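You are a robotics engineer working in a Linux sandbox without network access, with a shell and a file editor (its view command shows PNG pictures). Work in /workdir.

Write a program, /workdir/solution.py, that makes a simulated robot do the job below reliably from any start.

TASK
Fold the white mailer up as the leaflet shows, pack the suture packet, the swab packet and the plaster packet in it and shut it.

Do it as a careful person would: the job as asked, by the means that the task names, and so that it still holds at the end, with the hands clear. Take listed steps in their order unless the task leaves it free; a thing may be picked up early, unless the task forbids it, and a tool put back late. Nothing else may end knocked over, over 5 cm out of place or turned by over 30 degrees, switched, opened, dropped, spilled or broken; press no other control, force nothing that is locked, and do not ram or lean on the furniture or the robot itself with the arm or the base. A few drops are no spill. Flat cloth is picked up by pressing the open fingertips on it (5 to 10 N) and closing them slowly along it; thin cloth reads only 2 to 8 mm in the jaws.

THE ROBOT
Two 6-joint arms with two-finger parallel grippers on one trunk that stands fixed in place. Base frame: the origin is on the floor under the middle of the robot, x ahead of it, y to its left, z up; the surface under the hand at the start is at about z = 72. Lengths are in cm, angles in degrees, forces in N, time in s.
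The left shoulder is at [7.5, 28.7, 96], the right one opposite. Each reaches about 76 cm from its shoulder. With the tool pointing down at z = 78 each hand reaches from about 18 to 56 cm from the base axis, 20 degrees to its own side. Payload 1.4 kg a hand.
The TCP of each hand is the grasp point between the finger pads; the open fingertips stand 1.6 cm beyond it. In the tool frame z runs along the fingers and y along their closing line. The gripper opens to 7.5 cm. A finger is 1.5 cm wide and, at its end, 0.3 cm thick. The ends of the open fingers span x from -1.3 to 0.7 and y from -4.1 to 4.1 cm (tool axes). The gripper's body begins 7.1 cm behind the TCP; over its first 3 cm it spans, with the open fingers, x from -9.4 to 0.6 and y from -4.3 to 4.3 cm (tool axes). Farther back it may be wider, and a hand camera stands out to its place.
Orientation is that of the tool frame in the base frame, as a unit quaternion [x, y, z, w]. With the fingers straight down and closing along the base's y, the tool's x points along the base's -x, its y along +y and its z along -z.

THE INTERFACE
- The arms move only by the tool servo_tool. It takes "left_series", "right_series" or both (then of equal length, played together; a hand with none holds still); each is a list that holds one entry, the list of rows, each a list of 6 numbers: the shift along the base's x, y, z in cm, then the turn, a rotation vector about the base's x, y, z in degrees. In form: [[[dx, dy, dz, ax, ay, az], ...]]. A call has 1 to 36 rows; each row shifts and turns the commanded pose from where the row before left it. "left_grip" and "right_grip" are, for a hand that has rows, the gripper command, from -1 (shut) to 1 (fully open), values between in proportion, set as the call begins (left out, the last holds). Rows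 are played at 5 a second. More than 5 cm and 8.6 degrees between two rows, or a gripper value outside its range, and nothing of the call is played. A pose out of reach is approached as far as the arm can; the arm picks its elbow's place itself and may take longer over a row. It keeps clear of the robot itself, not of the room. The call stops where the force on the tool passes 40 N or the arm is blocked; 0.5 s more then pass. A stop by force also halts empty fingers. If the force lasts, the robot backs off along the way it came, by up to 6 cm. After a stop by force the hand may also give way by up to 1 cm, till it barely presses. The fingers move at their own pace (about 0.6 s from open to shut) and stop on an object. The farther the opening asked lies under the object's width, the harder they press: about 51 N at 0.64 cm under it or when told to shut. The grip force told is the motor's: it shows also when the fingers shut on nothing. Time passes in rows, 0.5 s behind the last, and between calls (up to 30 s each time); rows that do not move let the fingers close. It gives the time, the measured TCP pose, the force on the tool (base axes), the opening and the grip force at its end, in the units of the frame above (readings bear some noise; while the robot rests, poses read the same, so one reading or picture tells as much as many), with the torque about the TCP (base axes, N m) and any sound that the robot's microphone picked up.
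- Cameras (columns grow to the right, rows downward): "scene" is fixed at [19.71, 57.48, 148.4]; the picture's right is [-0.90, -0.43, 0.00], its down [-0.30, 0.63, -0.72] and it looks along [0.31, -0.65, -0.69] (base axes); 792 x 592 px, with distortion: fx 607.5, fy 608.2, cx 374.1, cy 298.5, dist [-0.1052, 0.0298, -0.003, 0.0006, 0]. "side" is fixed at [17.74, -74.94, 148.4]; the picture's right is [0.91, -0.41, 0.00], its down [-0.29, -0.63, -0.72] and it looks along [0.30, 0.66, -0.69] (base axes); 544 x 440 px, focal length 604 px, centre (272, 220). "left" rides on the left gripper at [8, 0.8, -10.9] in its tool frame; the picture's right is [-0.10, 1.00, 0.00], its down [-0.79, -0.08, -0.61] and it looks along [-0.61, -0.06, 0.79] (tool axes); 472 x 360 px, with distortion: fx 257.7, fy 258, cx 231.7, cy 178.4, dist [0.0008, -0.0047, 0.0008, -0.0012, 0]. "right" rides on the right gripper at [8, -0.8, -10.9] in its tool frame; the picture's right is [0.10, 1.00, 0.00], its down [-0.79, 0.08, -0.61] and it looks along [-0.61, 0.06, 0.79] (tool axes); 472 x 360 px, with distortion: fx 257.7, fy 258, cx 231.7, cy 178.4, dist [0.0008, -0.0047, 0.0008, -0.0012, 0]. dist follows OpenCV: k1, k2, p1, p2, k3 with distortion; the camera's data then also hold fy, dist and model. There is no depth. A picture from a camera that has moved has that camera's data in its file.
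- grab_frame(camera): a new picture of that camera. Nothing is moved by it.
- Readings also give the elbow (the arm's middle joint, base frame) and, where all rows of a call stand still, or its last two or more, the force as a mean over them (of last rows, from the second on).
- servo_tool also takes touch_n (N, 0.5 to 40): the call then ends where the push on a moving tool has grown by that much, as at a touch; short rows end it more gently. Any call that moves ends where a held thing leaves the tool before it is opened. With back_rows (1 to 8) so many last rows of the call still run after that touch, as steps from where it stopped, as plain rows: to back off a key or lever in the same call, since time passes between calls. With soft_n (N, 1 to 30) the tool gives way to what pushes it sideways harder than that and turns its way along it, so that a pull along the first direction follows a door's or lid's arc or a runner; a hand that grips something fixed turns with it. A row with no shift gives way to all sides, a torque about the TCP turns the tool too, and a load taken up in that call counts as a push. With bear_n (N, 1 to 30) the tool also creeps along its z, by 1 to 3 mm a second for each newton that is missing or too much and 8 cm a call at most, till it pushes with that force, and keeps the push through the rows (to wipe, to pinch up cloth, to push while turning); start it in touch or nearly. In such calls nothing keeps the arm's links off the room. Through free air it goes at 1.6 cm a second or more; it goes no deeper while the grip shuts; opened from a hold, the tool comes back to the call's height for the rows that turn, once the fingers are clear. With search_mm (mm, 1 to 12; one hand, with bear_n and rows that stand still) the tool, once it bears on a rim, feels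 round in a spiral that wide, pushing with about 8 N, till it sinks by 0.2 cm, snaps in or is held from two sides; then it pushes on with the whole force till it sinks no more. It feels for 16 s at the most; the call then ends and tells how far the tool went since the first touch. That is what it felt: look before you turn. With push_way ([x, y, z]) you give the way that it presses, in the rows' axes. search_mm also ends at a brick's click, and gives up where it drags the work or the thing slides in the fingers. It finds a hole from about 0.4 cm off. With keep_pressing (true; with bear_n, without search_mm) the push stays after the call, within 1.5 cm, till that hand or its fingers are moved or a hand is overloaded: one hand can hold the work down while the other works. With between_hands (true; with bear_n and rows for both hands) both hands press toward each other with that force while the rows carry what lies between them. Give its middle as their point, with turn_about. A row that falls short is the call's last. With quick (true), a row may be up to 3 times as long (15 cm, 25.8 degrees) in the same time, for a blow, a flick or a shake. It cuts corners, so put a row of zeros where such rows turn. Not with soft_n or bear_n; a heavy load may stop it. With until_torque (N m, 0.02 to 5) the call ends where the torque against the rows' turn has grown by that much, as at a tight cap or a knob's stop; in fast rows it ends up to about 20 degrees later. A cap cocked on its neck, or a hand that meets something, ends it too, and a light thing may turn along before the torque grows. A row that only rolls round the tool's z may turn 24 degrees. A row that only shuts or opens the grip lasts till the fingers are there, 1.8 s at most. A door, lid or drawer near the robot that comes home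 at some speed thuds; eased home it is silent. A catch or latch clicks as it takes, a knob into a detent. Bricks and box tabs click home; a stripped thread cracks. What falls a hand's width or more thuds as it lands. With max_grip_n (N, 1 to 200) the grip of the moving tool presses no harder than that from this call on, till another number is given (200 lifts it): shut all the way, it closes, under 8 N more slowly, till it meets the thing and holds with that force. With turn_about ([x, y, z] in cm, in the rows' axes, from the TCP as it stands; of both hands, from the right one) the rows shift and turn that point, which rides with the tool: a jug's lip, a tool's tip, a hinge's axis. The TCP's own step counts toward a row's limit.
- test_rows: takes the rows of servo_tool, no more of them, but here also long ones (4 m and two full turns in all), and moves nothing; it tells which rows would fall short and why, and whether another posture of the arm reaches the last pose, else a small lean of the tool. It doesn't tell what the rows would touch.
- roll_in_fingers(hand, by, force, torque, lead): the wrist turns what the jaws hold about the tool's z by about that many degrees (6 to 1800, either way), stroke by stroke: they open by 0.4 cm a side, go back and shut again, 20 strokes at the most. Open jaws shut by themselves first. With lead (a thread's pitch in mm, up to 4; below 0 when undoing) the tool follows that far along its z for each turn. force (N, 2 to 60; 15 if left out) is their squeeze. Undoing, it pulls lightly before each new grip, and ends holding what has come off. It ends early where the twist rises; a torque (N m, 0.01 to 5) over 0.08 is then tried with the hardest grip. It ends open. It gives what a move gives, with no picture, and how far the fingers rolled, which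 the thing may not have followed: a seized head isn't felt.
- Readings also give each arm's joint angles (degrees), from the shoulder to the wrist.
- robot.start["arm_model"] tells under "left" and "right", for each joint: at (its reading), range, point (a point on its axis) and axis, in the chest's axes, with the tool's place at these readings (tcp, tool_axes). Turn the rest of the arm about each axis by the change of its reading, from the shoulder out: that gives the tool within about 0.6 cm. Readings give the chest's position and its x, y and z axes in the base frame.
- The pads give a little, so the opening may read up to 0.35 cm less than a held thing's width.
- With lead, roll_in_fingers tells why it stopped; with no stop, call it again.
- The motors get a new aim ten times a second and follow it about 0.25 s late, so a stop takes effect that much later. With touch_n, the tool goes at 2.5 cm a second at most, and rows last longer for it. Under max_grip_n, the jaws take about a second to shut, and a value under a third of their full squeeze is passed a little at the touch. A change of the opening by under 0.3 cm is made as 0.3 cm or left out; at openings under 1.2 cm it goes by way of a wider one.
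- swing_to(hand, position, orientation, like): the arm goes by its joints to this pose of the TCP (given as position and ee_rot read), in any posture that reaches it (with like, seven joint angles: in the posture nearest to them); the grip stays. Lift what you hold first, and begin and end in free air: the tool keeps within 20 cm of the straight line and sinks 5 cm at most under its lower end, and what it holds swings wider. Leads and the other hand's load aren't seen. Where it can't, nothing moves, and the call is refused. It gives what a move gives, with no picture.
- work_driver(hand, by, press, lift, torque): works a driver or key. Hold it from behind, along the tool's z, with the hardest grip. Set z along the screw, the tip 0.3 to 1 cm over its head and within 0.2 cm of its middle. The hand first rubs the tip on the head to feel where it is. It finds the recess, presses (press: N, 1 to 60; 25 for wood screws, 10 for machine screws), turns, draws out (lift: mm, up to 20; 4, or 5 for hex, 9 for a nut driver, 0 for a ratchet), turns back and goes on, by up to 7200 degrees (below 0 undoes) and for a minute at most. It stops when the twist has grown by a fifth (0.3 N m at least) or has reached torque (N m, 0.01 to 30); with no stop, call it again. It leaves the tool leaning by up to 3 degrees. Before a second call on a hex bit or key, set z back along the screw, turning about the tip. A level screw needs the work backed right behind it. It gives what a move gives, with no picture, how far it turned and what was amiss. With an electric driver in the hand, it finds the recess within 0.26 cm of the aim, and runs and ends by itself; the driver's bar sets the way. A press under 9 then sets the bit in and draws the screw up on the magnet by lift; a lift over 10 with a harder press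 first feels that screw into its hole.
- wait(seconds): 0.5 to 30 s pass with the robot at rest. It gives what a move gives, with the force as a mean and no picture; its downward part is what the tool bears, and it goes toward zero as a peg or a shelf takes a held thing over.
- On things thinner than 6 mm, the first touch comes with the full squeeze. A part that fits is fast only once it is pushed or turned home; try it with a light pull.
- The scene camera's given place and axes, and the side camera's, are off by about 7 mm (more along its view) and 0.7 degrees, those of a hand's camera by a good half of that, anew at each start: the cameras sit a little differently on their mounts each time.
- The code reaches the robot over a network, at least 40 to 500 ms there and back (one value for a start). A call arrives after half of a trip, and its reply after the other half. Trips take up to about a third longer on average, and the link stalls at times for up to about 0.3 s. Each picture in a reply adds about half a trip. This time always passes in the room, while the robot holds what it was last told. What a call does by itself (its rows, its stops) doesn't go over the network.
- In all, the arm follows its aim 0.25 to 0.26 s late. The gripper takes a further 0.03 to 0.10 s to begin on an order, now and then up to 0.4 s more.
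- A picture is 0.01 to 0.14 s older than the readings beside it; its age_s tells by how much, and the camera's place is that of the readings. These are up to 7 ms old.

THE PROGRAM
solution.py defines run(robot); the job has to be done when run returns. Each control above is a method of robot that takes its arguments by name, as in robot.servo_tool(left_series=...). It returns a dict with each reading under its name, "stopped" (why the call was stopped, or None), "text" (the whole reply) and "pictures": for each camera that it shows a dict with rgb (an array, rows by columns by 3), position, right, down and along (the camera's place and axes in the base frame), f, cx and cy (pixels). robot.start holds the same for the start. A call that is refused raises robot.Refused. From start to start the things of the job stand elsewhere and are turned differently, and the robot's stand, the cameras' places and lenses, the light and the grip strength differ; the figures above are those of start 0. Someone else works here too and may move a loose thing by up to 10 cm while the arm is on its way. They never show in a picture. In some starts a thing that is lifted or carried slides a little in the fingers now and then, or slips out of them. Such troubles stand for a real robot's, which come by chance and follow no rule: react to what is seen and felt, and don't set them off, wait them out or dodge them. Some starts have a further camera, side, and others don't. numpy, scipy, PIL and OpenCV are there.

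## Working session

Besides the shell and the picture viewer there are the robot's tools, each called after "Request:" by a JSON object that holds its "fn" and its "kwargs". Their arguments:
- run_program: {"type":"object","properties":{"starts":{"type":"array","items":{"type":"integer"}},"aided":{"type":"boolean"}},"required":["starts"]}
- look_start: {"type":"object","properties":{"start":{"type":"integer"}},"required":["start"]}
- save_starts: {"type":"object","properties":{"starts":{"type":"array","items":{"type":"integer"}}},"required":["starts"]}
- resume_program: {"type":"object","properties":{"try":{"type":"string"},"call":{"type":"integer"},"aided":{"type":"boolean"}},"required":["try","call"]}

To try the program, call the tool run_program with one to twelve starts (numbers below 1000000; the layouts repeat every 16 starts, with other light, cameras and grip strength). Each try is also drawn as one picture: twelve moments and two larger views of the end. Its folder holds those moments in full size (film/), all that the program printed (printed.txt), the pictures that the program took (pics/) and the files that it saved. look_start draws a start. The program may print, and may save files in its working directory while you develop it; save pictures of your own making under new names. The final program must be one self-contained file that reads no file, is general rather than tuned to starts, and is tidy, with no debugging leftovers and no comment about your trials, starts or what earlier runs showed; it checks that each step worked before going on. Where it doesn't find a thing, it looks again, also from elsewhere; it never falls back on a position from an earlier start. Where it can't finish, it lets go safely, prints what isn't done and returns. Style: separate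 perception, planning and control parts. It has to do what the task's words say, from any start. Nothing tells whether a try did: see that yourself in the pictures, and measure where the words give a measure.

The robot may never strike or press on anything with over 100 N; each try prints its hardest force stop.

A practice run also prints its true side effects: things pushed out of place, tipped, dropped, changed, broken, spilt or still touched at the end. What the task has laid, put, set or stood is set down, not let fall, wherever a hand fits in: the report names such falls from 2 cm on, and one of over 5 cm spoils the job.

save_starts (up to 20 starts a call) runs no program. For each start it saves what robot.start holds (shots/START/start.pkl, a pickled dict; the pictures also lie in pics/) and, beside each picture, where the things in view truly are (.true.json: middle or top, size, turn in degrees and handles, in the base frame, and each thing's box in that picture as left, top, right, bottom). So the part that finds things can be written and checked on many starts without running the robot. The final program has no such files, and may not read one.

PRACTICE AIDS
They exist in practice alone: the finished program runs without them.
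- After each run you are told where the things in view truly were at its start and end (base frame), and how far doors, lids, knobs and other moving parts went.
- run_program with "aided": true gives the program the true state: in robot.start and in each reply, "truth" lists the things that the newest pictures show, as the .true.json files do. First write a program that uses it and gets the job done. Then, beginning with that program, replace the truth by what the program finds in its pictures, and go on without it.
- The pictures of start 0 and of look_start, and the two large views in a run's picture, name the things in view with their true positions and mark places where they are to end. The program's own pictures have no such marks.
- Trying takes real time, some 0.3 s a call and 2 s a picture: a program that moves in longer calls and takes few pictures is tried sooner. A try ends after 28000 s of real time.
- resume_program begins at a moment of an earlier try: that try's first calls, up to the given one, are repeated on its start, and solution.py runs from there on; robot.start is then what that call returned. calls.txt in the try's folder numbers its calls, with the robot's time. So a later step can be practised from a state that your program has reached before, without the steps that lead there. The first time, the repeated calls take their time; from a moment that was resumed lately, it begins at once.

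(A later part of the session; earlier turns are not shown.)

View /workdir/tmp/leaf.png

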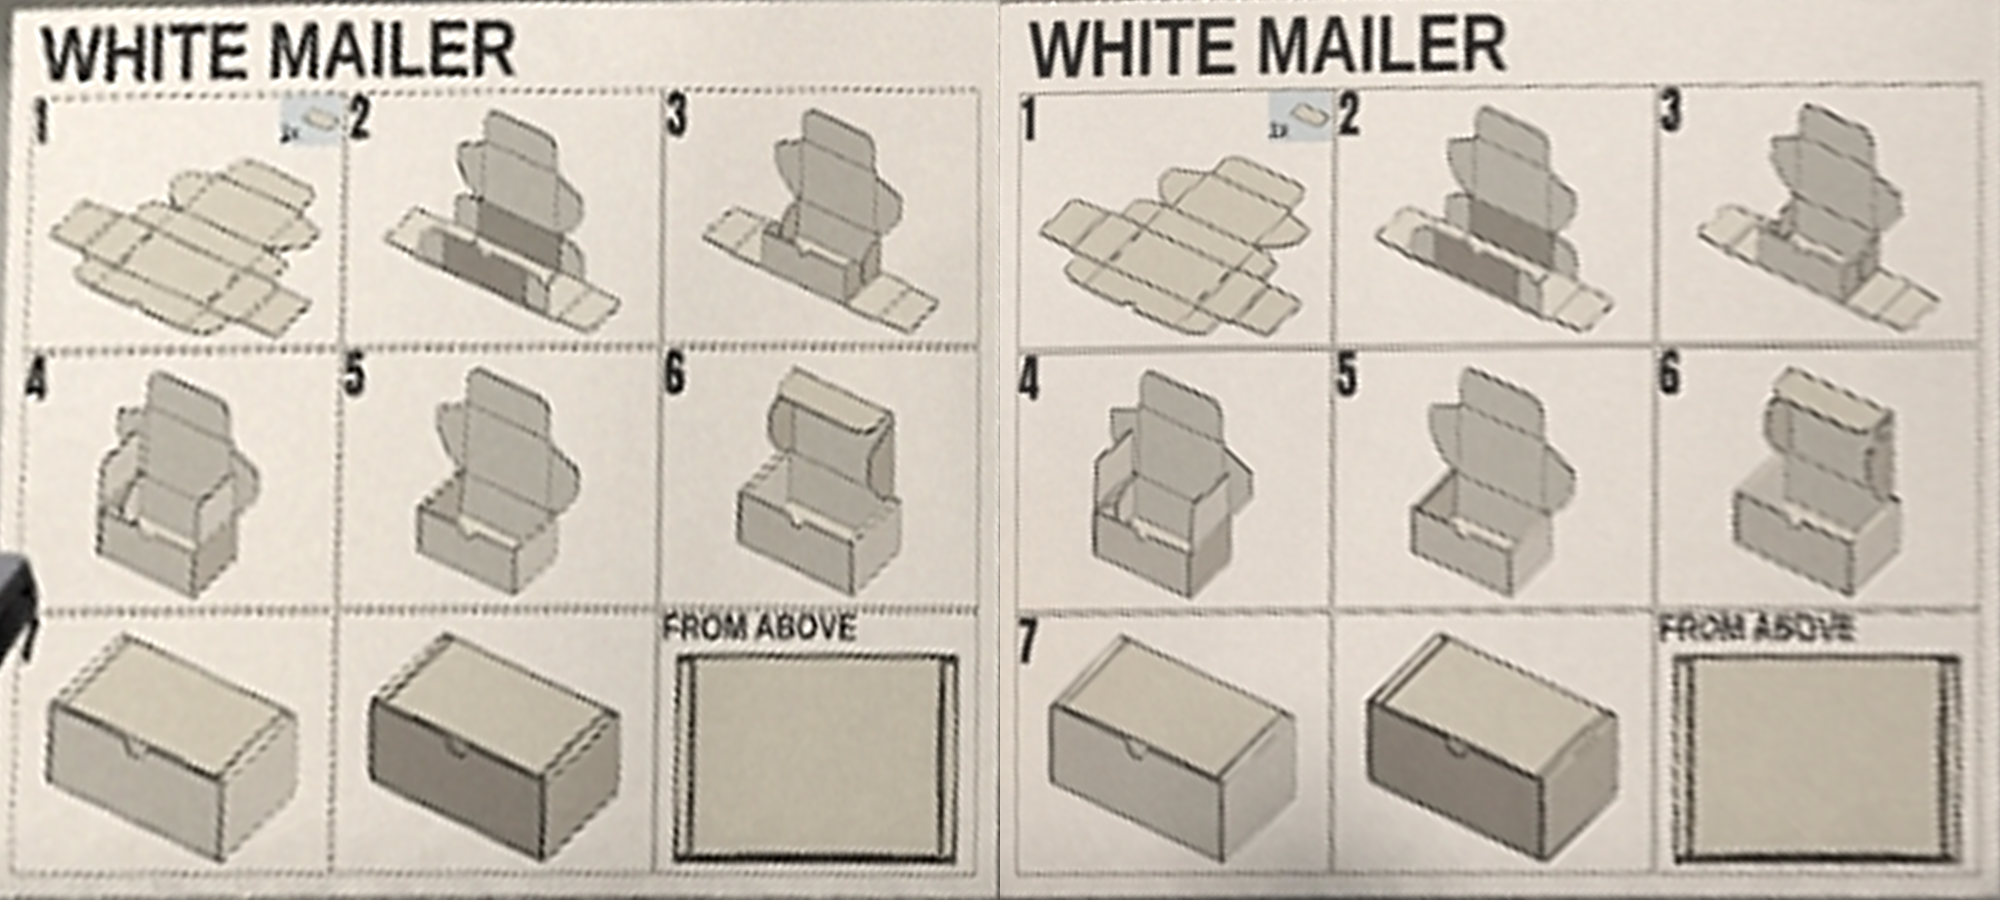

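```bash
cd /workdir; python3 - <<'EOF'
import json,glob,numpy as np,collections
names=collections.Counter()
loc=collections.defaultdict(list)
for i in range(16):
    th={}
    for f in glob.glob(f'/workdir/shots/{i}/pics/*.true.json'):
        for t in json.load(open(f))['things']: th[t['name']]=t
    names.update(th.keys())
    m=th['white mailer']; c=np.array(m['centre']); 
    a=np.array(th['white mailer back wall']['pivot'])-np.array(th['white mailer front wall']['pivot'])
    a=np.array(th['white mailer left inner wall']['handles'][0])-np.array(th['white mailer right inner wall']['handles'][0])
    yaw=np.arctan2(a[1],a[0])-np.pi/2
    R=np.array([[np.cos(yaw),-np.sin(yaw),0],[np.sin(yaw),np.cos(yaw),0],[0,0,1]])
    print(i,np.round(np.degrees(yaw),1),c, m['yaw'])
    for n,t in th.items():
        if n.startswith('white mailer ') :
            for k in ('centre','pivot','top'):
                if k in t: loc[n,k].append((np.array(t[k])-c)@R)
            if 'handles' in t: loc[n,'h'].append((np.array(t['handles'][0])-c)@R)
print(names)
for k,v in sorted(loc.items()): print(k,np.round(np.mean(v,0),2),np.round(np.std(v,0),2))
EOF
```

```text
0 -6.5 [43.9 -9.8 72.1] -96.0Traceback (most recent call last):
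  File "<stdin>", line 10, in <module>
KeyError: 'white mailer back wall'
```

Request:
{"fn": "look_start", "kwargs": {"start": 4}}

```text
t: 0.0
left_position: [26.63, 5.14, 97.62]
left_ee_rot: [0.004, 1.0, -0.007, 0.0]
left_wrist_force: [0.9, -0.2, 0.1]
left_ft_torque: [-0.02, 0.01, 0.05]
left_opening: 7.51
left_grasp_force: 0.0
left_joint angles: [44.6, 17.3, 0.0, 85.5, 76.7, 89.5, 44.0]
left_elbow: [13.0, 23.09, 121.21]
right_position: [32.98, -22.08, 96.93]
right_ee_rot: [-0.003, 1.0, -0.004, 0.004]
right_wrist_force: [-0.2, 0.5, 0.2]
right_ft_torque: [0.0, 0.02, 0.02]
right_opening: 7.51
right_grasp_force: 0.1
right_joint angles: [14.5, 11.0, 0.0, 94.9, 73.8, 90.6, 14.2]
right_elbow: [12.8, -28.2, 121.88]
chest position: [0.0, 0.01, 96.01]
chest axes: [[1.0, 0.0, 0.0], [0.0, 1.0, 0.0], [0.0, 0.0, 1.0]]
pictures: runs/002_start4/pics/000_scene.png, runs/002_start4/pics/000_right.png, runs/002_start4/pics/000_left.png, runs/002_start4/pics/000_side.png
```

```bash
cd /workdir; python3 - <<'EOF'
import json,glob,numpy as np,collections
names=collections.Counter()
loc=collections.defaultdict(list)
for i in range(16):
    th={}
    for f in glob.glob(f'/workdir/shots/{i}/pics/*.true.json'):
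        for t in json.load(open(f))['things']: th[t['name']]=t
    names.update(th.keys())
    m=th['white mailer']; c=np.array(m['centre']); 
    yaw=np.radians(m['yaw']+90)
    R=np.array([[np.cos(yaw),-np.sin(yaw),0],[np.sin(yaw),np.cos(yaw),0],[0,0,1]])
    print(i,np.round(np.degrees(yaw),1),c, m['yaw'],len(th))
    for n,t in th.items():
        if n.startswith('white mailer ') :
            for k in ('centre','pivot','top'):
                if k in t: loc[n,k].append((np.array(t[k])-c)@R)
            if 'handles' in t: loc[n,'h'].append((np.array(t['handles'][0])-c)@R)
print(names)
for k,v in sorted(loc.items()): print(k,len(v),np.round(np.mean(v,0),2),np.round(np.std(v,0),2))
EOF
```

```text
0 -6.0 [43.9 -9.8 72.1] -96.0 16
1 7.0 [ 38.6 -18.8  72.1] -83.0 11
2 12.0 [34.4 11.7 72.1] -78.0 16
3 -2.0 [35.3  5.6 72.1] -92.0 11
4 184.0 [ 50.7 -14.5  72.1] 94.0 16
5 23.0 [40.7  7.5 72.1] -67.0 16
6 -63.0 [ 45.1 -14.3  72.1] -153.0 11
7 -20.0 [38.3 -6.4 72.1] -110.0 16
8 16.0 [ 42.1 -14.9  72.1] -74.0 16
9 -5.0 [39.3 10.5 72.1] -95.0 16
10 1.0 [39.2 -7.  72.1] -89.0 16
11 2.0 [ 44.1 -11.8  72.1] -88.0 16
12 106.0 [ 49.3 -17.7  72.1] 16.0 16
13 -19.0 [36.  -3.9 72.1] -109.0 16
14 125.0 [35.9  0.8 72.1] 35.0 16
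15 0.0 [34.   6.9 72.1] -90.0 16
Counter({'white mailer': 16, 'suture packet': 16, 'white mailer inside': 16, 'swab packet': 16, 'plaster packet': 16, 'white mailer right outer wall': 13, 'white mailer left outer wall': 13, 'white mailer right wall top': 13, 'white mailer right inner wall': 13, 'white mailer left front ear': 12, 'white mailer front wall': 12, 'white mailer right front ear': 12, 'white mailer left wall top': 12, 'white mailer left inner wall': 12, 'white mailer right back ear': 12, 'white mailer back wall': 8, 'white mailer left back ear': 8, 'suture hank': 4, 'white mailer lid': 4, 'white mailer right lid wing': 4, 'white mailer left lid wing': 3, 'white mailer tuck flap': 3, 'hank block': 2, 'domed lid': 1})
('white mailer back wall', 'centre') 8 [ 8.59 -0.02  0.  ] [0.05 0.08 0.  ]
('white mailer back wall', 'pivot') 8 [ 5.42 -0.02  0.  ] [0.03 0.05 0.  ]
('white mailer front wall', 'centre') 12 [-8.51 -0.    0.  ] [0.04 0.06 0.  ]
('white mailer front wall', 'pivot') 12 [-5.4  0.   0. ] [0.03 0.05 0.  ]
('white mailer inside', 'top') 16 [ 0.41 -0.01  0.2 ] [0.02 0.04 0.  ]
('white mailer left back ear', 'centre') 8 [8.410e+00 1.134e+01 1.000e-02] [0.09 0.06 0.03]
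('white mailer left back ear', 'h') 8 [8.050e+00 1.316e+01 1.000e-02] [0.06 0.06 0.03]
('white mailer left back ear', 'pivot') 8 [8.64 8.96 0.01] [0.06 0.03 0.03]
('white mailer left front ear', 'centre') 12 [-8.4  11.36  0.  ] [0.08 0.06 0.  ]
('white mailer left front ear', 'h') 12 [-8.02 13.19  0.  ] [0.09 0.05 0.  ]
('white mailer left front ear', 'pivot') 12 [-8.62  8.98  0.  ] [0.06 0.07 0.  ]
('white mailer left inner wall', 'centre') 12 [ 0.   19.38  0.  ] [0.11 0.03 0.  ]
('white mailer left inner wall', 'h') 12 [2.000e-02 2.175e+01 0.000e+00] [0.13 0.04 0.  ]
('white mailer left inner wall', 'pivot') 12 [ 0.02 16.28  0.  ] [0.1  0.05 0.  ]
('white mailer left lid wing', 'centre') 3 [16.96 10.47  0.  ] [0.08 0.1  0.  ]
('white mailer left lid wing', 'h') 3 [18.03 12.77  0.  ] [0.08 0.07 0.  ]
('white mailer left lid wing', 'pivot') 3 [16.82  8.15  0.  ] [0.07 0.08 0.  ]
('white mailer left outer wall', 'centre') 13 [ 0.02 12.49  0.  ] [0.08 0.04 0.  ]
('white mailer left outer wall', 'pivot') 13 [0.01 9.32 0.  ] [0.06 0.05 0.  ]
('white mailer left wall top', 'centre') 12 [1.000e-02 1.597e+01 0.000e+00] [0.08 0.04 0.  ]
('white mailer left wall top', 'pivot') 12 [-0.   15.63  0.  ] [0.09 0.04 0.  ]
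('white mailer lid', 'centre') 4 [16.96 -0.1   0.  ] [0.05 0.1  0.  ]
('white mailer lid', 'pivot') 4 [11.72 -0.07  0.  ] [0.02 0.04 0.  ]
('white mailer right back ear', 'centre') 12 [ 8.410e+00 -1.139e+01  1.000e-02] [0.07 0.08 0.03]
('white mailer right back ear', 'h') 12 [ 8.010e+00 -1.319e+01  1.000e-02] [0.07 0.06 0.03]
('white mailer right back ear', 'pivot') 12 [ 8.62 -9.    0.01] [0.04 0.06 0.03]
('white mailer right front ear', 'centre') 12 [ -8.4  -11.39   0.  ] [0.07 0.04 0.  ]
('white mailer right front ear', 'h') 12 [ -8.02 -13.19   0.  ] [0.07 0.05 0.  ]
('white mailer right front ear', 'pivot') 12 [-8.62 -9.01  0.  ] [0.06 0.06 0.  ]
('white mailer right inner wall', 'centre') 13 [ 1.000e-02 -1.942e+01  0.000e+00] [0.09 0.03 0.  ]
('white mailer right inner wall', 'h') 13 [-1.000e-02 -2.174e+01  0.000e+00] [0.12 0.03 0.  ]
('white mailer right inner wall', 'pivot') 13 [ -0.   -16.31   0.  ] [0.09 0.03 0.  ]
('white mailer right lid wing', 'centre') 4 [ 16.89 -10.62   0.  ] [0.05 0.09 0.  ]
('white mailer right lid wing', 'h') 4 [ 17.97 -12.88   0.  ] [0.07 0.08 0.  ]
('white mailer right lid wing', 'pivot') 4 [16.74 -8.31  0.  ] [0.05 0.1  0.  ]
('white mailer right outer wall', 'centre') 13 [ -0.   -12.52   0.  ] [0.05 0.04 0.  ]
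('white mailer right outer wall', 'pivot') 13 [ 0.02 -9.33  0.  ] [0.05 0.04 0.  ]
('white mailer right wall top', 'centre') 13 [ 1.0e-02 -1.6e+01  0.0e+00] [0.1  0.03 0.  ]
('white mailer right wall top', 'pivot') 13 [ 1.000e-02 -1.564e+01  0.000e+00] [0.08 0.03 0.  ]
('white mailer tuck flap', 'centre') 3 [24.98 -0.12  0.  ] [0.04 0.11 0.  ]
('white mailer tuck flap', 'h') 3 [27.01 -0.08  0.  ] [0.04 0.11 0.  ]
('white mailer tuck flap', 'pivot') 3 [22.18 -0.09  0.  ] [0.05 0.06 0.  ]
```

View /workdir/runs/002_start4/pics/000_scene.png

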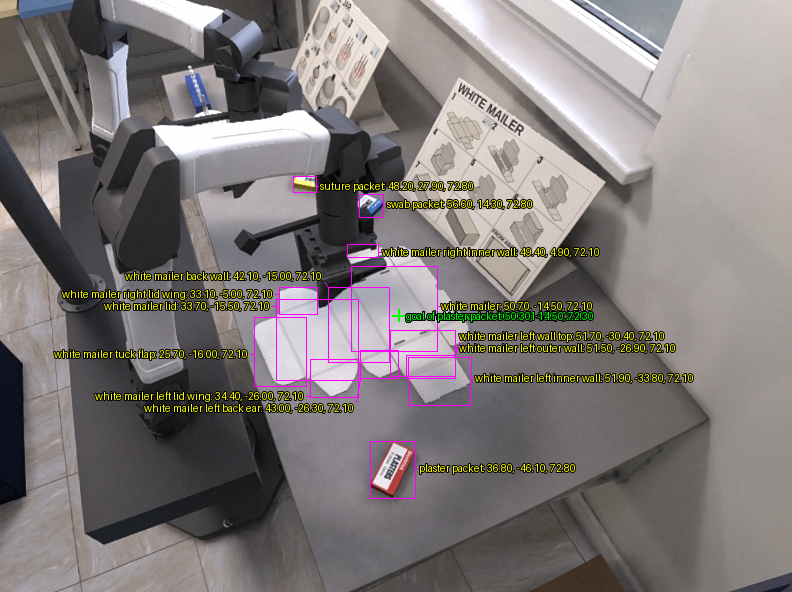

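```bash
cd /workdir; pip list 2>/dev/null | head -40; which gcc g++ cc
cat > solution.py <<'EOF'
import numpy as np, time, pickle
from scipy.spatial.transform import Rotation as Rot
def run(robot):
    s=robot.start
    print(s.keys())
    t0=time.time()
    r=robot.servo_tool(left_series=[[[0,2,0,0,0,0]]*5], right_series=[[[0,0,-1,0,0,0]]*5], right_grip=-1)
    print(time.time()-t0, r.keys(), r['text'], list(r['pictures']))
    print(r.get('truth'))
    t0=time.time()
    r=robot.grab_frame(camera='right')
    print(time.time()-t0, r.keys(), r['text'], list(r['pictures']))
    print(r.get('truth'))
    r=robot.test_rows(right_series=[[[40,0,-20,0,0,0]]])
    print(r)
    t0=time.time()
    r=robot.wait(seconds=10)
    print(time.time()-t0, r['text'])
    print([a for a in dir(robot) if not a.startswith('_')])
    import os; print(os.getcwd(), os.listdir('.'))
EOF
```

```text
which: no gcc in (/usr/local/sbin:/usr/local/bin:/usr/sbin:/usr/bin:/sbin:/bin)
which: no g++ in (/usr/local/sbin:/usr/local/bin:/usr/sbin:/usr/bin:/sbin:/bin)
which: no cc in (/usr/local/sbin:/usr/local/bin:/usr/sbin:/usr/bin:/sbin:/bin)
```

Request:
{"fn": "run_program", "kwargs": {"starts": [10], "aided": true}}

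```text
start 10: the program ran to its end; ended at 13 s after 4 calls; force stops 0; side effects: none; picture: runs/003_start10/film.png
truly, at the start (base frame, cm): white mailer middle [39.2, -7.0, 72.1], turned -89.0 degrees; suture packet middle [35.2, 26.6, 72.8], turned 143.0 degrees; white mailer inside top [39.6, -7.0, 72.3], turned -89.0 degrees; swab packet middle [55.9, 17.0, 72.8], turned -37.0 degrees; plaster packet middle [63.1, -27.2, 72.8], turned -47.0 degrees; white mailer right outer wall middle [39.3, -19.5, 72.1], turned to -0.0 degrees (shut 90.0, open 0.0); white mailer right front ear middle [30.9, -18.5, 72.1], turned to -0.0 degrees (shut 90.0, open 0.0); white mailer right wall top middle [39.3, -23.0, 72.1], turned to 0.0 degrees (shut 90.0, open 0.0); white mailer front wall middle [30.7, -7.1, 72.1], turned to 0.0 degrees (shut 90.0, open 0.0); white mailer right back ear middle [47.7, -18.3, 72.1], turned to 0.0 degrees (shut 90.0, open 0.0); white mailer right inner wall middle [39.4, -26.4, 72.1], turned to 0.0 degrees (shut 90.0, open 0.0); white mailer back wall middle [47.8, -6.9, 72.1], turned to -0.0 degrees (shut 90.0, open 0.0); white mailer right lid wing middle [56.2, -17.4, 72.1], turned to 0.0 degrees (shut 90.0, open 0.0); white mailer left front ear middle [30.7, 4.3, 72.1], turned to -0.0 degrees (shut 90.0, open 0.0); white mailer left outer wall middle [39.1, 5.5, 72.1], turned to -0.0 degrees (shut 90.0, open 0.0); white mailer lid middle [56.1, -6.9, 72.1], turned to -0.0 degrees (shut 90.0, open 0.0)
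truly, at the end (base frame, cm): white mailer middle [39.2, -7.0, 72.1], turned -89.0 degrees; suture packet middle [35.2, 26.6, 72.8], turned 143.0 degrees; white mailer inside top [39.6, -7.0, 72.3], turned -89.0 degrees; swab packet middle [55.9, 17.0, 72.8], turned -37.0 degrees; plaster packet middle [63.1, -27.2, 72.8], turned -47.0 degrees; white mailer right outer wall middle [39.3, -19.5, 72.1], turned to -0.0 degrees (shut 90.0, open 0.0); white mailer right front ear middle [30.9, -18.5, 72.1], turned to -0.0 degrees (shut 90.0, open 0.0); white mailer right wall top middle [39.3, -23.0, 72.1], turned to 0.0 degrees (shut 90.0, open 0.0); white mailer front wall middle [30.7, -7.1, 72.1], turned to 0.0 degrees (shut 90.0, open 0.0); white mailer right back ear middle [47.7, -18.3, 72.1], turned to 0.0 degrees (shut 90.0, open 0.0); white mailer right inner wall middle [39.4, -26.4, 72.1], turned to 0.0 degrees (shut 90.0, open 0.0); white mailer back wall middle [47.8, -6.9, 72.1], turned to -0.0 degrees (shut 90.0, open 0.0); white mailer right lid wing middle [56.2, -17.4, 72.1], turned to 0.0 degrees (shut 90.0, open 0.0); white mailer left front ear middle [30.7, 4.3, 72.1], turned to -0.0 degrees (shut 90.0, open 0.0); white mailer left outer wall middle [39.1, 5.5, 72.1], turned to -0.0 degrees (shut 90.0, open 0.0); white mailer lid middle [56.1, -6.9, 72.1], turned to -0.0 degrees (shut 90.0, open 0.0)
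truly, parts that move: white mailer right outer wall turns from 90 (shut) to 0 (open) degrees: -0 at the start, -0 to -0 on the way, -0 at the end; white mailer right front ear turns from 90 (shut) to 0 (open) degrees: -0 at the start, -0 to -0 on the way, -0 at the end; white mailer right wall top turns from 90 (shut) to 0 (open) degrees: 0 at the start, 0 to 0 on the way, 0 at the end; white mailer front wall turns from 90 (shut) to 0 (open) degrees: 0 at the start, 0 to 0 on the way, 0 at the end; white mailer right back ear turns from 90 (shut) to 0 (open) degrees: 0 at the start, 0 to 0 on the way, 0 at the end; white mailer right inner wall turns from 90 (shut) to 0 (open) degrees: 0 at the start, 0 to 0 on the way, 0 at the end; white mailer back wall turns from 90 (shut) to 0 (open) degrees: -0 at the start, -0 to -0 on the way, -0 at the end; white mailer right lid wing turns from 90 (shut) to 0 (open) degrees: 0 at the start, 0 to 0 on the way, 0 at the end
t_open': [90.0, 0.0]}, {'name': 'white mailer front wall', 'centre': [30.7, -7.1, 72.1], 'moves': 'turns', 'axis': [-0.01, 1.0, 0.0], 'pivot': [33.8, -7.1, 72.1], 'now': 0.0, 'shut_open': [90.0, 0.0]}, {'name': 'white mailer right back ear', 'centre': [47.7, -18.3, 72.1], 'handles': [[47.3, -20.1, 72.1]], 'moves': 'turns', 'axis': [-1.0, -0.01, 0.0], 'pivot': [47.9, -15.9, 72.1], 'now': 0.0, 'shut_open': [90.0, 0.0]}, {'name': 'white mailer right inner wall', 'centre': [39.4, -26.4, 72.1], 'handles': [[39.4, -28.7, 72.1]], 'moves': 'turns', 'axis': [-1.0, -0.01, 0.0], 'pivot': [39.3, -23.3, 72.1], 'now': 0.0, 'shut_open': [90.0, 0.0]}, {'name': 'white mailer back wall', 'centre': [47.8, -6.9, 72.1], 'moves': 'turns', 'axis': [0.01, -1.0, 0.0], 'pivot': [44.6, -7.0, 72.1], 'now': -0.0, 'shut_open': [90.0, 0.0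]}, {'name': 'white mailer right lid wing', 'centre': [56.2, -17.4, 72.1], 'handles': [[57.3, -19.6, 72.1]], 'moves': 'turns', 'axis': [-1.0, -0.01, 0.0], 'pivot': [56.0, -15.1, 72.1], 'now': 0.0, 'shut_open': [90.0, 0.0]}, {'name': 'white mailer left front ear', 'centre': [30.7, 4.3, 72.1], 'handles': [[31.0, 6.1, 72.1]], 'moves': 'turns', 'axis': [1.0, 0.01, 0.0], 'pivot': [30.5, 1.9, 72.1], 'now': -0.0, 'shut_open': [90.0, 0.0]}, {'name': 'white mailer left outer wall', 'centre': [39.1, 5.5, 72.1], 'moves': 'turns', 'axis': [1.0, 0.01, 0.0], 'pivot': [39.1, 2.3, 72.1], 'now': -0.0, 'shut_open': [90.0, 0.0]}, {'name': 'white mailer lid', 'centre': [56.1, -6.9, 72.1], 'moves': 'turns', 'axis': [0.01, -1.0, 0.0], 'pivot': [50.9, -6.9, 72.1], 'now': -0.0, 'shut_open': [90.0, 0.0]}], 'pictures': {}}
9.852168560028076 t: 13.1
left_position: [25.61, 18.85, 100.24]
left_ee_rot: [0.003, 1.0, -0.003, -0.006]
left_wrist_force: [1.7, -1.5, 0.9]
left_mean force: [2.19, -1.77, 1.54]
left_ft_torque: [0.02, 0.02, 0.03]
left_opening: 7.51
left_grasp_force: 0.0
left_joint angles: [24.6, -1.0, 0.0, 100.6, 80.9, 89.4, 24.3]
left_elbow: [7.4, 29.4, 122.4]
right_position: [36.7, -14.93, 88.9]
right_ee_rot: [-0.006, 1.0, 0.001, 0.011]
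right_wrist_force: [-0.7, -0.2, 2.0]
right_mean force: [-0.15, -0.09, 1.5]
right_ft_torque: [-0.03, 0.03, 0.0]
right_opening: 0.0
right_grasp_force: 41.0
right_joint angles: [23.5, 25.6, 0.0, 93.8, 59.4, 90.5, 22.8]
right_elbow: [18.3, -24.71, 119.81]
chest position: [0.01, -0.0, 96.0]
chest axes: [[1.0, 0.0, 0.0], [0.0, 1.0, 0.0], [0.0, 0.0, 1.0]]
['Refused', 'start']
/workdir/runs/003_start10 ['.link', 'solution.py', 'printed.txt', 'pics']
```

```bash
cd /workdir; cut -c1-420 runs/003_start10/printed.txt | head -50; ls runs/003_start10 runs/003_start10/*/; cat runs/003_start10/calls.txt; python3 -c "
import importlib
for m in ['mujoco','matplotlib','numba','torch','skimage','sklearn','sympy']:
    try: importlib.import_module(m); print(m,'ok')
    except Exception as e: print(m,'no')"
```

```text
dict_keys(['stopped', 'text', 't', 'left_position', 'left_ee_rot', 'left_wrist_force', 'left_ft_torque', 'left_opening', 'left_grasp_force', 'left_joint angles', 'left_elbow', 'right_position', 'right_ee_rot', 'right_wrist_force', 'right_ft_torque', 'right_opening', 'right_grasp_force', 'right_joint angles', 'right_elbow', 'chest position', 'chest axes', 'truth', 'pictures', 'arm_model'])
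2.161673069000244 dict_keys(['stopped', 'text', 't', 'left_position', 'left_ee_rot', 'left_wrist_force', 'left_ft_torque', 'left_opening', 'left_grasp_force', 'left_joint angles', 'left_elbow', 'right_position', 'right_ee_rot', 'right_wrist_force', 'right_ft_torque', 'right_opening', 'right_grasp_force', 'right_joint angles', 'right_elbow', "left joints allow a turn about the tool's z of", "right joints allow a turn 
left_position: [25.63, 18.63, 100.31]
left_ee_rot: [-0.006, 1.0, -0.003, -0.005]
left_wrist_force: [3.0, -1.6, 2.4]
left_ft_torque: [-0.02, 0.0, 0.03]
left_opening: 7.51
left_grasp_force: 0.0
left_joint angles: [24.7, -0.9, 0.0, 100.3, 81.0, 89.4, 25.5]
left_elbow: [7.4, 29.3, 122.39]
right_position: [36.53, -15.02, 89.07]
right_ee_rot: [-0.006, 1.0, -0.001, 0.008]
right_wrist_force: [-0.8, 0.1, 0.3]
right_ft_torque: [-0.04, 0.06, 0.05]
right_opening: 0.0
right_grasp_force: 41.4
right_joint angles: [23.5, 25.5, 0.0, 93.6, 60.1, 90.5, 22.8]
right_elbow: [18.2, -24.7, 119.8]
left joints allow a turn about the tool's z of: [150.0, -100.0]
right joints allow a turn about the tool's z of: [90.0, -150.0]
chest position: [0.01, -0.0, 96.0]
chest axes: [[1.0, 0.0, 0.0], [0.0, 1.0, 0.0], [0.0, 0.0, 1.0]] []
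[{'name': 'white mailer', 'centre': [39.2, -7.0, 72.1], 'size': [18.6, 10.8, 0.3], 'yaw': -89.0, 'tilt': 0, 'foot_top_z': [72.0, 72.3]}, {'name': 'suture packet', 'centre': [35.2, 26.6, 72.8], 'size': [9.5, 4.8, 1.6], 'yaw': 143.0, 'tilt': 0, 'foot_top_z': [72.0, 73.6]}, {'name': 'white mailer inside', 'top': [39.6, -7.0, 72.3], 'size': [14.2, 8.1], 'yaw': -89.0}, {'name': 'swab packet', 'centre': [55.9, 17.0, 72.8],
1.0655930042266846 dict_keys(['stopped', 'text', 'taken', 'truth', 'pictures']) taken ['right']
[{'name': 'white mailer', 'centre': [39.2, -7.0, 72.1], 'size': [18.6, 10.8, 0.3], 'yaw': -89.0, 'tilt': 0, 'foot_top_z': [72.0, 72.3]}, {'name': 'suture packet', 'centre': [35.2, 26.6, 72.8], 'size': [9.5, 4.8, 1.6], 'yaw': 143.0, 'tilt': 0, 'foot_top_z': [72.0, 73.6]}, {'name': 'white mailer inside', 'top': [39.6, -7.0, 72.3], 'size': [14.2, 8.1], 'yaw': -89.0}, {'name': 'swab packet', 'centre': [55.9, 17.0, 72.8],
{'stopped': None, 'text': 'right hand would fall short: row 1 (row 1: joint 4 at its end (1 is at the shoulder); short by 26.8 cm and 0.0 degrees; no clear posture reaches the last pose from here)', 'right hand would fall short': 'row 1 (row 1: joint 4 at its end (1 is at the shoulder); short by 26.8 cm and 0.0 degrees; no clear posture reaches the last pose from here)', 'truth': [{'name': 'white mailer', 'centre': [
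9.852168560028076 t: 13.1
left_position: [25.61, 18.85, 100.24]
left_ee_rot: [0.003, 1.0, -0.003, -0.006]
left_wrist_force: [1.7, -1.5, 0.9]
left_mean force: [2.19, -1.77, 1.54]
left_ft_torque: [0.02, 0.02, 0.03]
left_opening: 7.51
left_grasp_force: 0.0
left_joint angles: [24.6, -1.0, 0.0, 100.6, 80.9, 89.4, 24.3]
left_elbow: [7.4, 29.4, 122.4]
right_position: [36.7, -14.93, 88.9]
right_ee_rot: [-0.006, 1.0, 0.001, 0.011]
right_wrist_force: [-0.7, -0.2, 2.0]
right_mean force: [-0.15, -0.09, 1.5]
right_ft_torque: [-0.03, 0.03, 0.0]
right_opening: 0.0
right_grasp_force: 41.0
right_joint angles: [23.5, 25.6, 0.0, 93.8, 59.4, 90.5, 22.8]
right_elbow: [18.3, -24.71, 119.81]
chest position: [0.01, -0.0, 96.0]
chest axes: [[1.0, 0.0, 0.0], [0.0, 1.0, 0.0], [0.0, 0.0, 1.0]]
['Refused', 'start']
/workdir/runs/003_start10 ['.link', 'solution.py', 'printed.txt', 'pics']
runs/003_start10:
calls.txt
film
film.png
pics
printed.txt
solution.py

runs/003_start10/film/:
00_0s.png
01_0s.png
02_0s.png
03_13s.png
04_13s.png
05_13s.png
06_13s.png
07_13s.png
08_13s.png
09_13s.png
10_13s.png
11_13s.png

runs/003_start10/pics/:
000_left.json
000_left.png
000_right.json
000_right.png
000_scene.json
000_scene.png
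000_side.json
000_side.png
002_right.json
002_right.png
1 1.7 s servo_tool
2 2.0 s grab_frame
3 2.4 s test_rows
4 13.1 s wait
mujoco ok
matplotlib no
numba no
torch no
skimage no
sklearn no
sympy no
```

View /workdir/runs/003_start10/film.png

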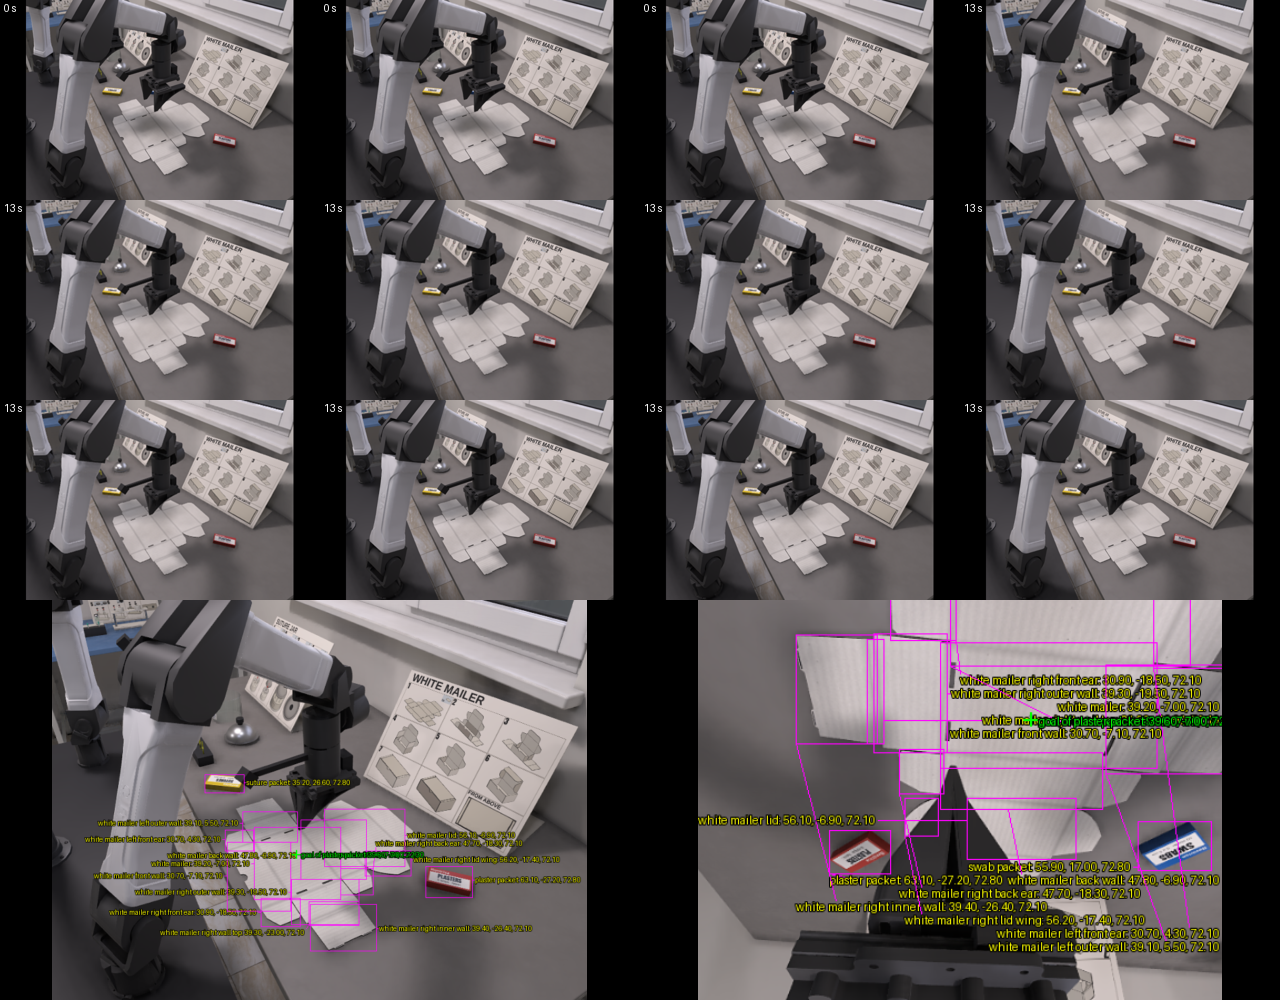

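```bash
cd /workdir; mkdir -p dev; cat > dev/kin.py <<'EOF'
import numpy as np
from scipy.spatial.transform import Rotation as Rot
def unit(v):
    v=np.asarray(v,float); return v/np.linalg.norm(v)
def rv(v): return Rot.from_rotvec(np.radians(v)).as_matrix()
def rotvec(R): return np.degrees(Rot.from_matrix(R).as_rotvec())
def Rz(a): return rv([0,0,a])
def rod(a,t):
    K=np.array([[0,-a[2],a[1]],[a[2],0,-a[0]],[-a[1],a[0],0]])
    return np.eye(3)+np.sin(t)*K+(1-np.cos(t))*K@K
J=[0,1,3,4,5,6]
class Kin:
    def __init__(s,start,side):
        m=start['arm_model'][side]; c=np.array([0,0,96.])
        s.at=np.array(m['at'])[J]; s.rng=np.array(m['range'])[J]
        s.pt=np.array(m['point'])[J]+c; s.ax=np.array([unit(m['axis'][j]) for j in J])
        s.tcp=np.array(m['tcp'])+c; s.R0=Rot.from_matrix(np.array(m['tool_axes']).T).as_matrix()
    def chain(s,q):
        R=np.eye(3); t=np.zeros(3); P=[];A=[]
        for i in range(6):
            P.append(R@s.pt[i]+t); A.append(R@s.ax[i])
            Ri=rod(s.ax[i],np.radians(q[i]-s.at[i]))
            t=t+R@(s.pt[i]-Ri@s.pt[i]); R=R@Ri
        return R@s.tcp+t,R@s.R0,np.array(P),np.array(A)
    def fk(s,q): return s.chain(q)[:2]
    def jac(s,q):
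        p,R,P,A=s.chain(q)
        return np.vstack([np.cross(A,p-P).T,A.T])
    def ik(s,p,R,q0=None,it=40):
        q=np.array(s.at if q0 is None else q0,float)
        for k in range(it):
            pc,Rc,P,A=s.chain(q)
            e=np.r_[p-pc,15*Rot.from_matrix(R@Rc.T).as_rotvec()]
            if np.linalg.norm(e)<1e-3: break
            Jm=np.vstack([np.cross(A,pc-P).T,15*A.T])
            d=np.degrees(Jm.T@np.linalg.solve(Jm@Jm.T+0.5*np.eye(6),e))
            d*=min(1,25/np.abs(d).max())
            q=np.clip(q+d,s.rng[:,0],s.rng[:,1])
        pc,Rc=s.fk(q)
        return q,np.linalg.norm(p-pc)+15*np.linalg.norm(Rot.from_matrix(R@Rc.T).as_rotvec())
def tool(z,x):
    "rotation whose z is z and whose x (camera side) is nearest x"
    z=unit(z); x=np.asarray(x,float); x=unit(x-z*(x@z))
    return np.column_stack([x,np.cross(z,x),z])
def lean(tilt,az,roll=0):
    "fingers leaning by tilt toward azimuth az; roll 0: camera behind/below (toward -az)"
    R=np.array([[-1,0,0],[0,1,0],[0,0,-1.]])
    return Rz(az)@rv([0,-tilt,0])@R@Rz(-roll)
def project(pic,P,R=None,c=None):
    P=np.atleast_2d(P)
    M=np.array([pic['right'],pic['down'],pic['along']]) if R is None else R
    X=(P-(np.array(pic['position']) if c is None else c))@M.T
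    x=X[:,0]/X[:,2]; y=X[:,1]/X[:,2]
    k1,k2,p1,p2,k3=pic.get('dist',np.zeros(5))
    r2=x*x+y*y; d=1+k1*r2+k2*r2*r2+k3*r2**3
    xd=x*d+2*p1*x*y+p2*(r2+2*x*x); yd=y*d+p1*(r2+2*y*y)+2*p2*x*y
    return np.c_[pic['f']*xd+pic['cx'],pic.get('fy',pic['f'])*yd+pic['cy']]
EOF
cat > dev/lib.py <<'EOF'
import numpy as np, pickle, sys
from kin import *
S=('left','right')
def short(n): return n.replace('white mailer ','').replace('right ','R').replace('left ','L').replace(' wall','W').replace(' ','_')
class Bot:
    def __init__(s,robot):
        s.r=robot; s.last=robot.start; s.log=[]; s.n=0
        st=pickle.load(open('/workdir/shots/10/start.pkl','rb'))
        s.kin={h:Kin(st,h) for h in S}
        if 'left_position' not in s.last: s.last=robot.wait(seconds=0.5)
        s.cmd={h:s.pose(h) for h in S}
        s.truth={}; s.note(s.last)
    def note(s,r,tag=''):
        for t in r.get('truth',[]) or []: s.truth[t['name']]=t
        s.fresh={t['name']:t for t in r.get('truth',[]) or []}
        s.log.append(dict(r,tag=tag,cmd=dict(s.cmd),read={k:v for k,v in s.last.items() if k not in('pictures','truth','text')}))
    def save(s): pickle.dump(s.log,open('log.pkl','wb'))
    def pose(s,h): return np.array(s.last[h+'_position']),Rot.from_quat(s.last[h+'_ee_rot']).as_matrix()
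    def q(s,h): return np.array(s.last[h+'_joint angles'])[J]
    def angles(s):
        m=s.fresh.get('white mailer',{})
        return ' '.join(f"{short(n)}={t['now']:.0f}" for n,t in sorted(s.fresh.items()) if 'now' in t and abs(t['now'])>0.6)+f" box {m.get('centre')} {m.get('yaw')} t{m.get('tilt')}"
    def rows(s,h,way,v=1.5,w=7):
        p,R=s.cmd[h]; out=[]
        for p1,R1 in way:
            p1=np.array(p1,float); R1=R if R1 is None else R1
            d=p1-p; a=rotvec(R1@R.T)
            n=int(max(1,np.ceil(np.linalg.norm(d)/v-1e-6),np.ceil(np.linalg.norm(a)/w-1e-6)))
            out+=[np.r_[d/n,a/n]]*n; p,R=p1,R1
        return out,(p,R)
    def go(s,v=1.5,w=7,grip={},hold=0,tag='',kw={},**ways):
        rows={};end={}
        for h,way in ways.items():
            if isinstance(way,tuple): way=[way]
            rows[h],end[h]=s.rows(h,way,v,w)
        for h in grip:
            if h not in rows: rows[h]=[np.zeros(6)]; end[h]=s.cmd[h]
        n=max(map(len,rows.values()))+hold
        for h in rows: rows[h]+= [np.zeros(6)]*(n-len(rows[h]))
        for i in range(0,n,36):
            a={h+'_series':[[list(map(float,x)) for x in rows[h][i:i+36]]] for h in rows}
            if i==0: a.update({h+'_grip':float(g) for h,g in grip.items()})
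            s.last=s.r.servo_tool(**a,**kw)
            if s.last['stopped']:
                print('  STOP',tag,s.last['stopped'][:150]); 
                for h in rows: end[h]=s.pose(h)
                break
        s.cmd.update(end); s.note(s.last,tag); return s.last
    def wait(s,t,tag=''):
        s.last=s.r.wait(seconds=t); s.note(s.last,tag)
    def snap(s,cam,tag=''):
        r=s.r.grab_frame(camera=cam); s.note(r,tag); return r['pictures'][cam]
    def show(s,h,tag=''):
        p,R=s.pose(h); c,C=s.cmd[h]
        print(f"{tag} t={s.last['t']} {h[0]} p={np.round(p,2)} p-cmd={np.round(p-c,2)} rot={np.round(rotvec(R@C.T),1)} F={s.last[h+'_wrist_force']} q={s.q(h)}")
EOF
python3 - <<'EOF'
import sys; sys.path.insert(0,'/workdir/dev')
from kin import *
import pickle
np.set_printoptions(precision=2,suppress=True,linewidth=150)
st=pickle.load(open('/workdir/shots/10/start.pkl','rb'))
print(st['left_position'],st['right_position'])
for i in range(16):
    s=pickle.load(open(f'/workdir/shots/{i}/start.pkl','rb'))
    for h in('left','right'):
        k=Kin(st,h); p,R=k.fk(np.array(s[h+'_joint angles'])[J])
        if i<4: print(i,h,p-s[h+'_position'],rotvec(R@Rot.from_quat(s[h+'_ee_rot']).as_matrix().T))
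for h in('left','right'):
    k=Kin(st,h); p,R,P,A=k.chain(np.array([0,0,90,90,90,0.])); print(p,R,P,A,sep='\n')
EOF
```

```text
[25.61, 9.02, 100.29] [36.57, -15.03, 93.14]
0 left [-0.05 -0.01 -0.  ] [-0.    0.15 -0.02]
0 right [ 0.   -0.02  0.01] [0.01 0.04 0.03]
1 left [-0.02  0.04 -0.01] [ 0.07 -0.02  0.03]
1 right [-0.02  0.03 -0.02] [-0.07  0.03  0.05]
2 left [-0.02  0.02 -0.02] [-0.11  0.04  0.01]
2 right [ 0.03 -0.01 -0.02] [-0.06  0.02 -0.  ]
3 left [ 0.01  0.01 -0.01] [-0.07 -0.01  0.02]
3 right [-0.   -0.04 -0.02] [-0.11  0.03  0.03]
[ 28.1   30.01 104.37]
[[-1. -0. -0.]
 [-0.  1. -0.]
 [ 0. -0. -1.]]
[[  6.    30.    91.91]
 [  8.    30.    96.  ]
 [  7.99  30.   122.4 ]
 [ 32.5   30.   128.4 ]
 [ 36.45  30.   121.  ]
 [ 32.5   30.   117.47]]
[[ 0.  0. -1.]
 [-0.  1.  0.]
 [-0.  1.  0.]
 [-0.  1. -0.]
 [ 1.  0. -0.]
 [ 0.  0.  1.]]
[ 28.1  -30.   104.37]
[[-1.  0. -0.]
 [ 0.  1. -0.]
 [ 0. -0. -1.]]
[[  6.   -30.    91.91]
 [  8.   -29.99  96.  ]
 [  8.   -30.   122.41]
 [ 32.5  -30.   128.4 ]
 [ 36.45 -30.   121.  ]
 [ 32.5  -30.   117.47]]
[[ 0.  0.  1.]
 [ 0.  1.  0.]
 [ 0.  1. -0.]
 [ 0.  1. -0.]
 [-1.  0. -0.]
 [ 0.  0. -1.]]
```

```bash
cd /workdir; cat > solution.py <<'EOF'
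import sys; sys.path.insert(0,'/workdir/dev')
from lib import *
np.set_printoptions(precision=2,suppress=True,linewidth=200)
def run(robot):
    b=Bot(robot)
    try:
        b.go(left=([25,25,98],lean(0,0)),grip={'left':-1,'right':-1})
        b.show('left')
        for p,R in [([36,-10,95],lean(15,20)),([42,-8,92],lean(25,30)),([34,-18,84],lean(0,0)),([36,-8,82],lean(20,30)),([36,0,82],lean(30,50)),([50,-12,84],lean(35,20)),
                    ([36,-20,80],lean(10,20,60)),([36,-20,80],lean(10,20,-60)),([34,-8,82],lean(45,70)),([30,-10,78],lean(0,0))]:
            q,e=b.kin['right'].ik(np.array(p,float),R,b.q('right')); print('ik',q,round(e,2))
            b.go(right=(p,R),v=3,hold=2); b.show('right'); b.snap('right','cal')
        b.go(right=([30,-10,78],None),hold=3); b.show('right','again')
        for k in range(3):
            b.go(right=([30,-10+0.2*(k+1),78],None),hold=3); b.show('right','y+.2')
        for k in range(3):
            b.go(right=([30,-9.4,78-0.2*(k+1)],None),hold=3); b.show('right','z-.2')
        for k in range(3):
            b.go(right=([30,-9.4,77.4+0.2*(k+1)],None),hold=3); b.show('right','z+.2')
        b.go(right=([30,-9.4,75],None),hold=2); b.show('right','down')
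        for k in range(8):
            b.go(right=([30,-9.4,74.6-0.4*k],None),hold=2); b.show('right','press')
        b.snap('right','cal'); b.snap('scene');b.snap('side')
        b.go(right=([30,-9.4,82],None),hold=2); b.show('right','up')
        b.go(right=([33,-4,88],lean(0,0)),left=([33,5,90],lean(35,-90)),v=3,hold=2); b.show('right');b.show('left'); b.snap('left','grip')
        b.go(grip={'right':1},hold=4); b.snap('left','grip')
        b.go(right=([33,-4,88],lean(0,0,-85)),v=3,hold=2); b.snap('left','grip')
        b.go(grip={'right':-1},hold=4); b.snap('left','grip')
    finally: b.save()
EOF
```

```text
(no output)
```

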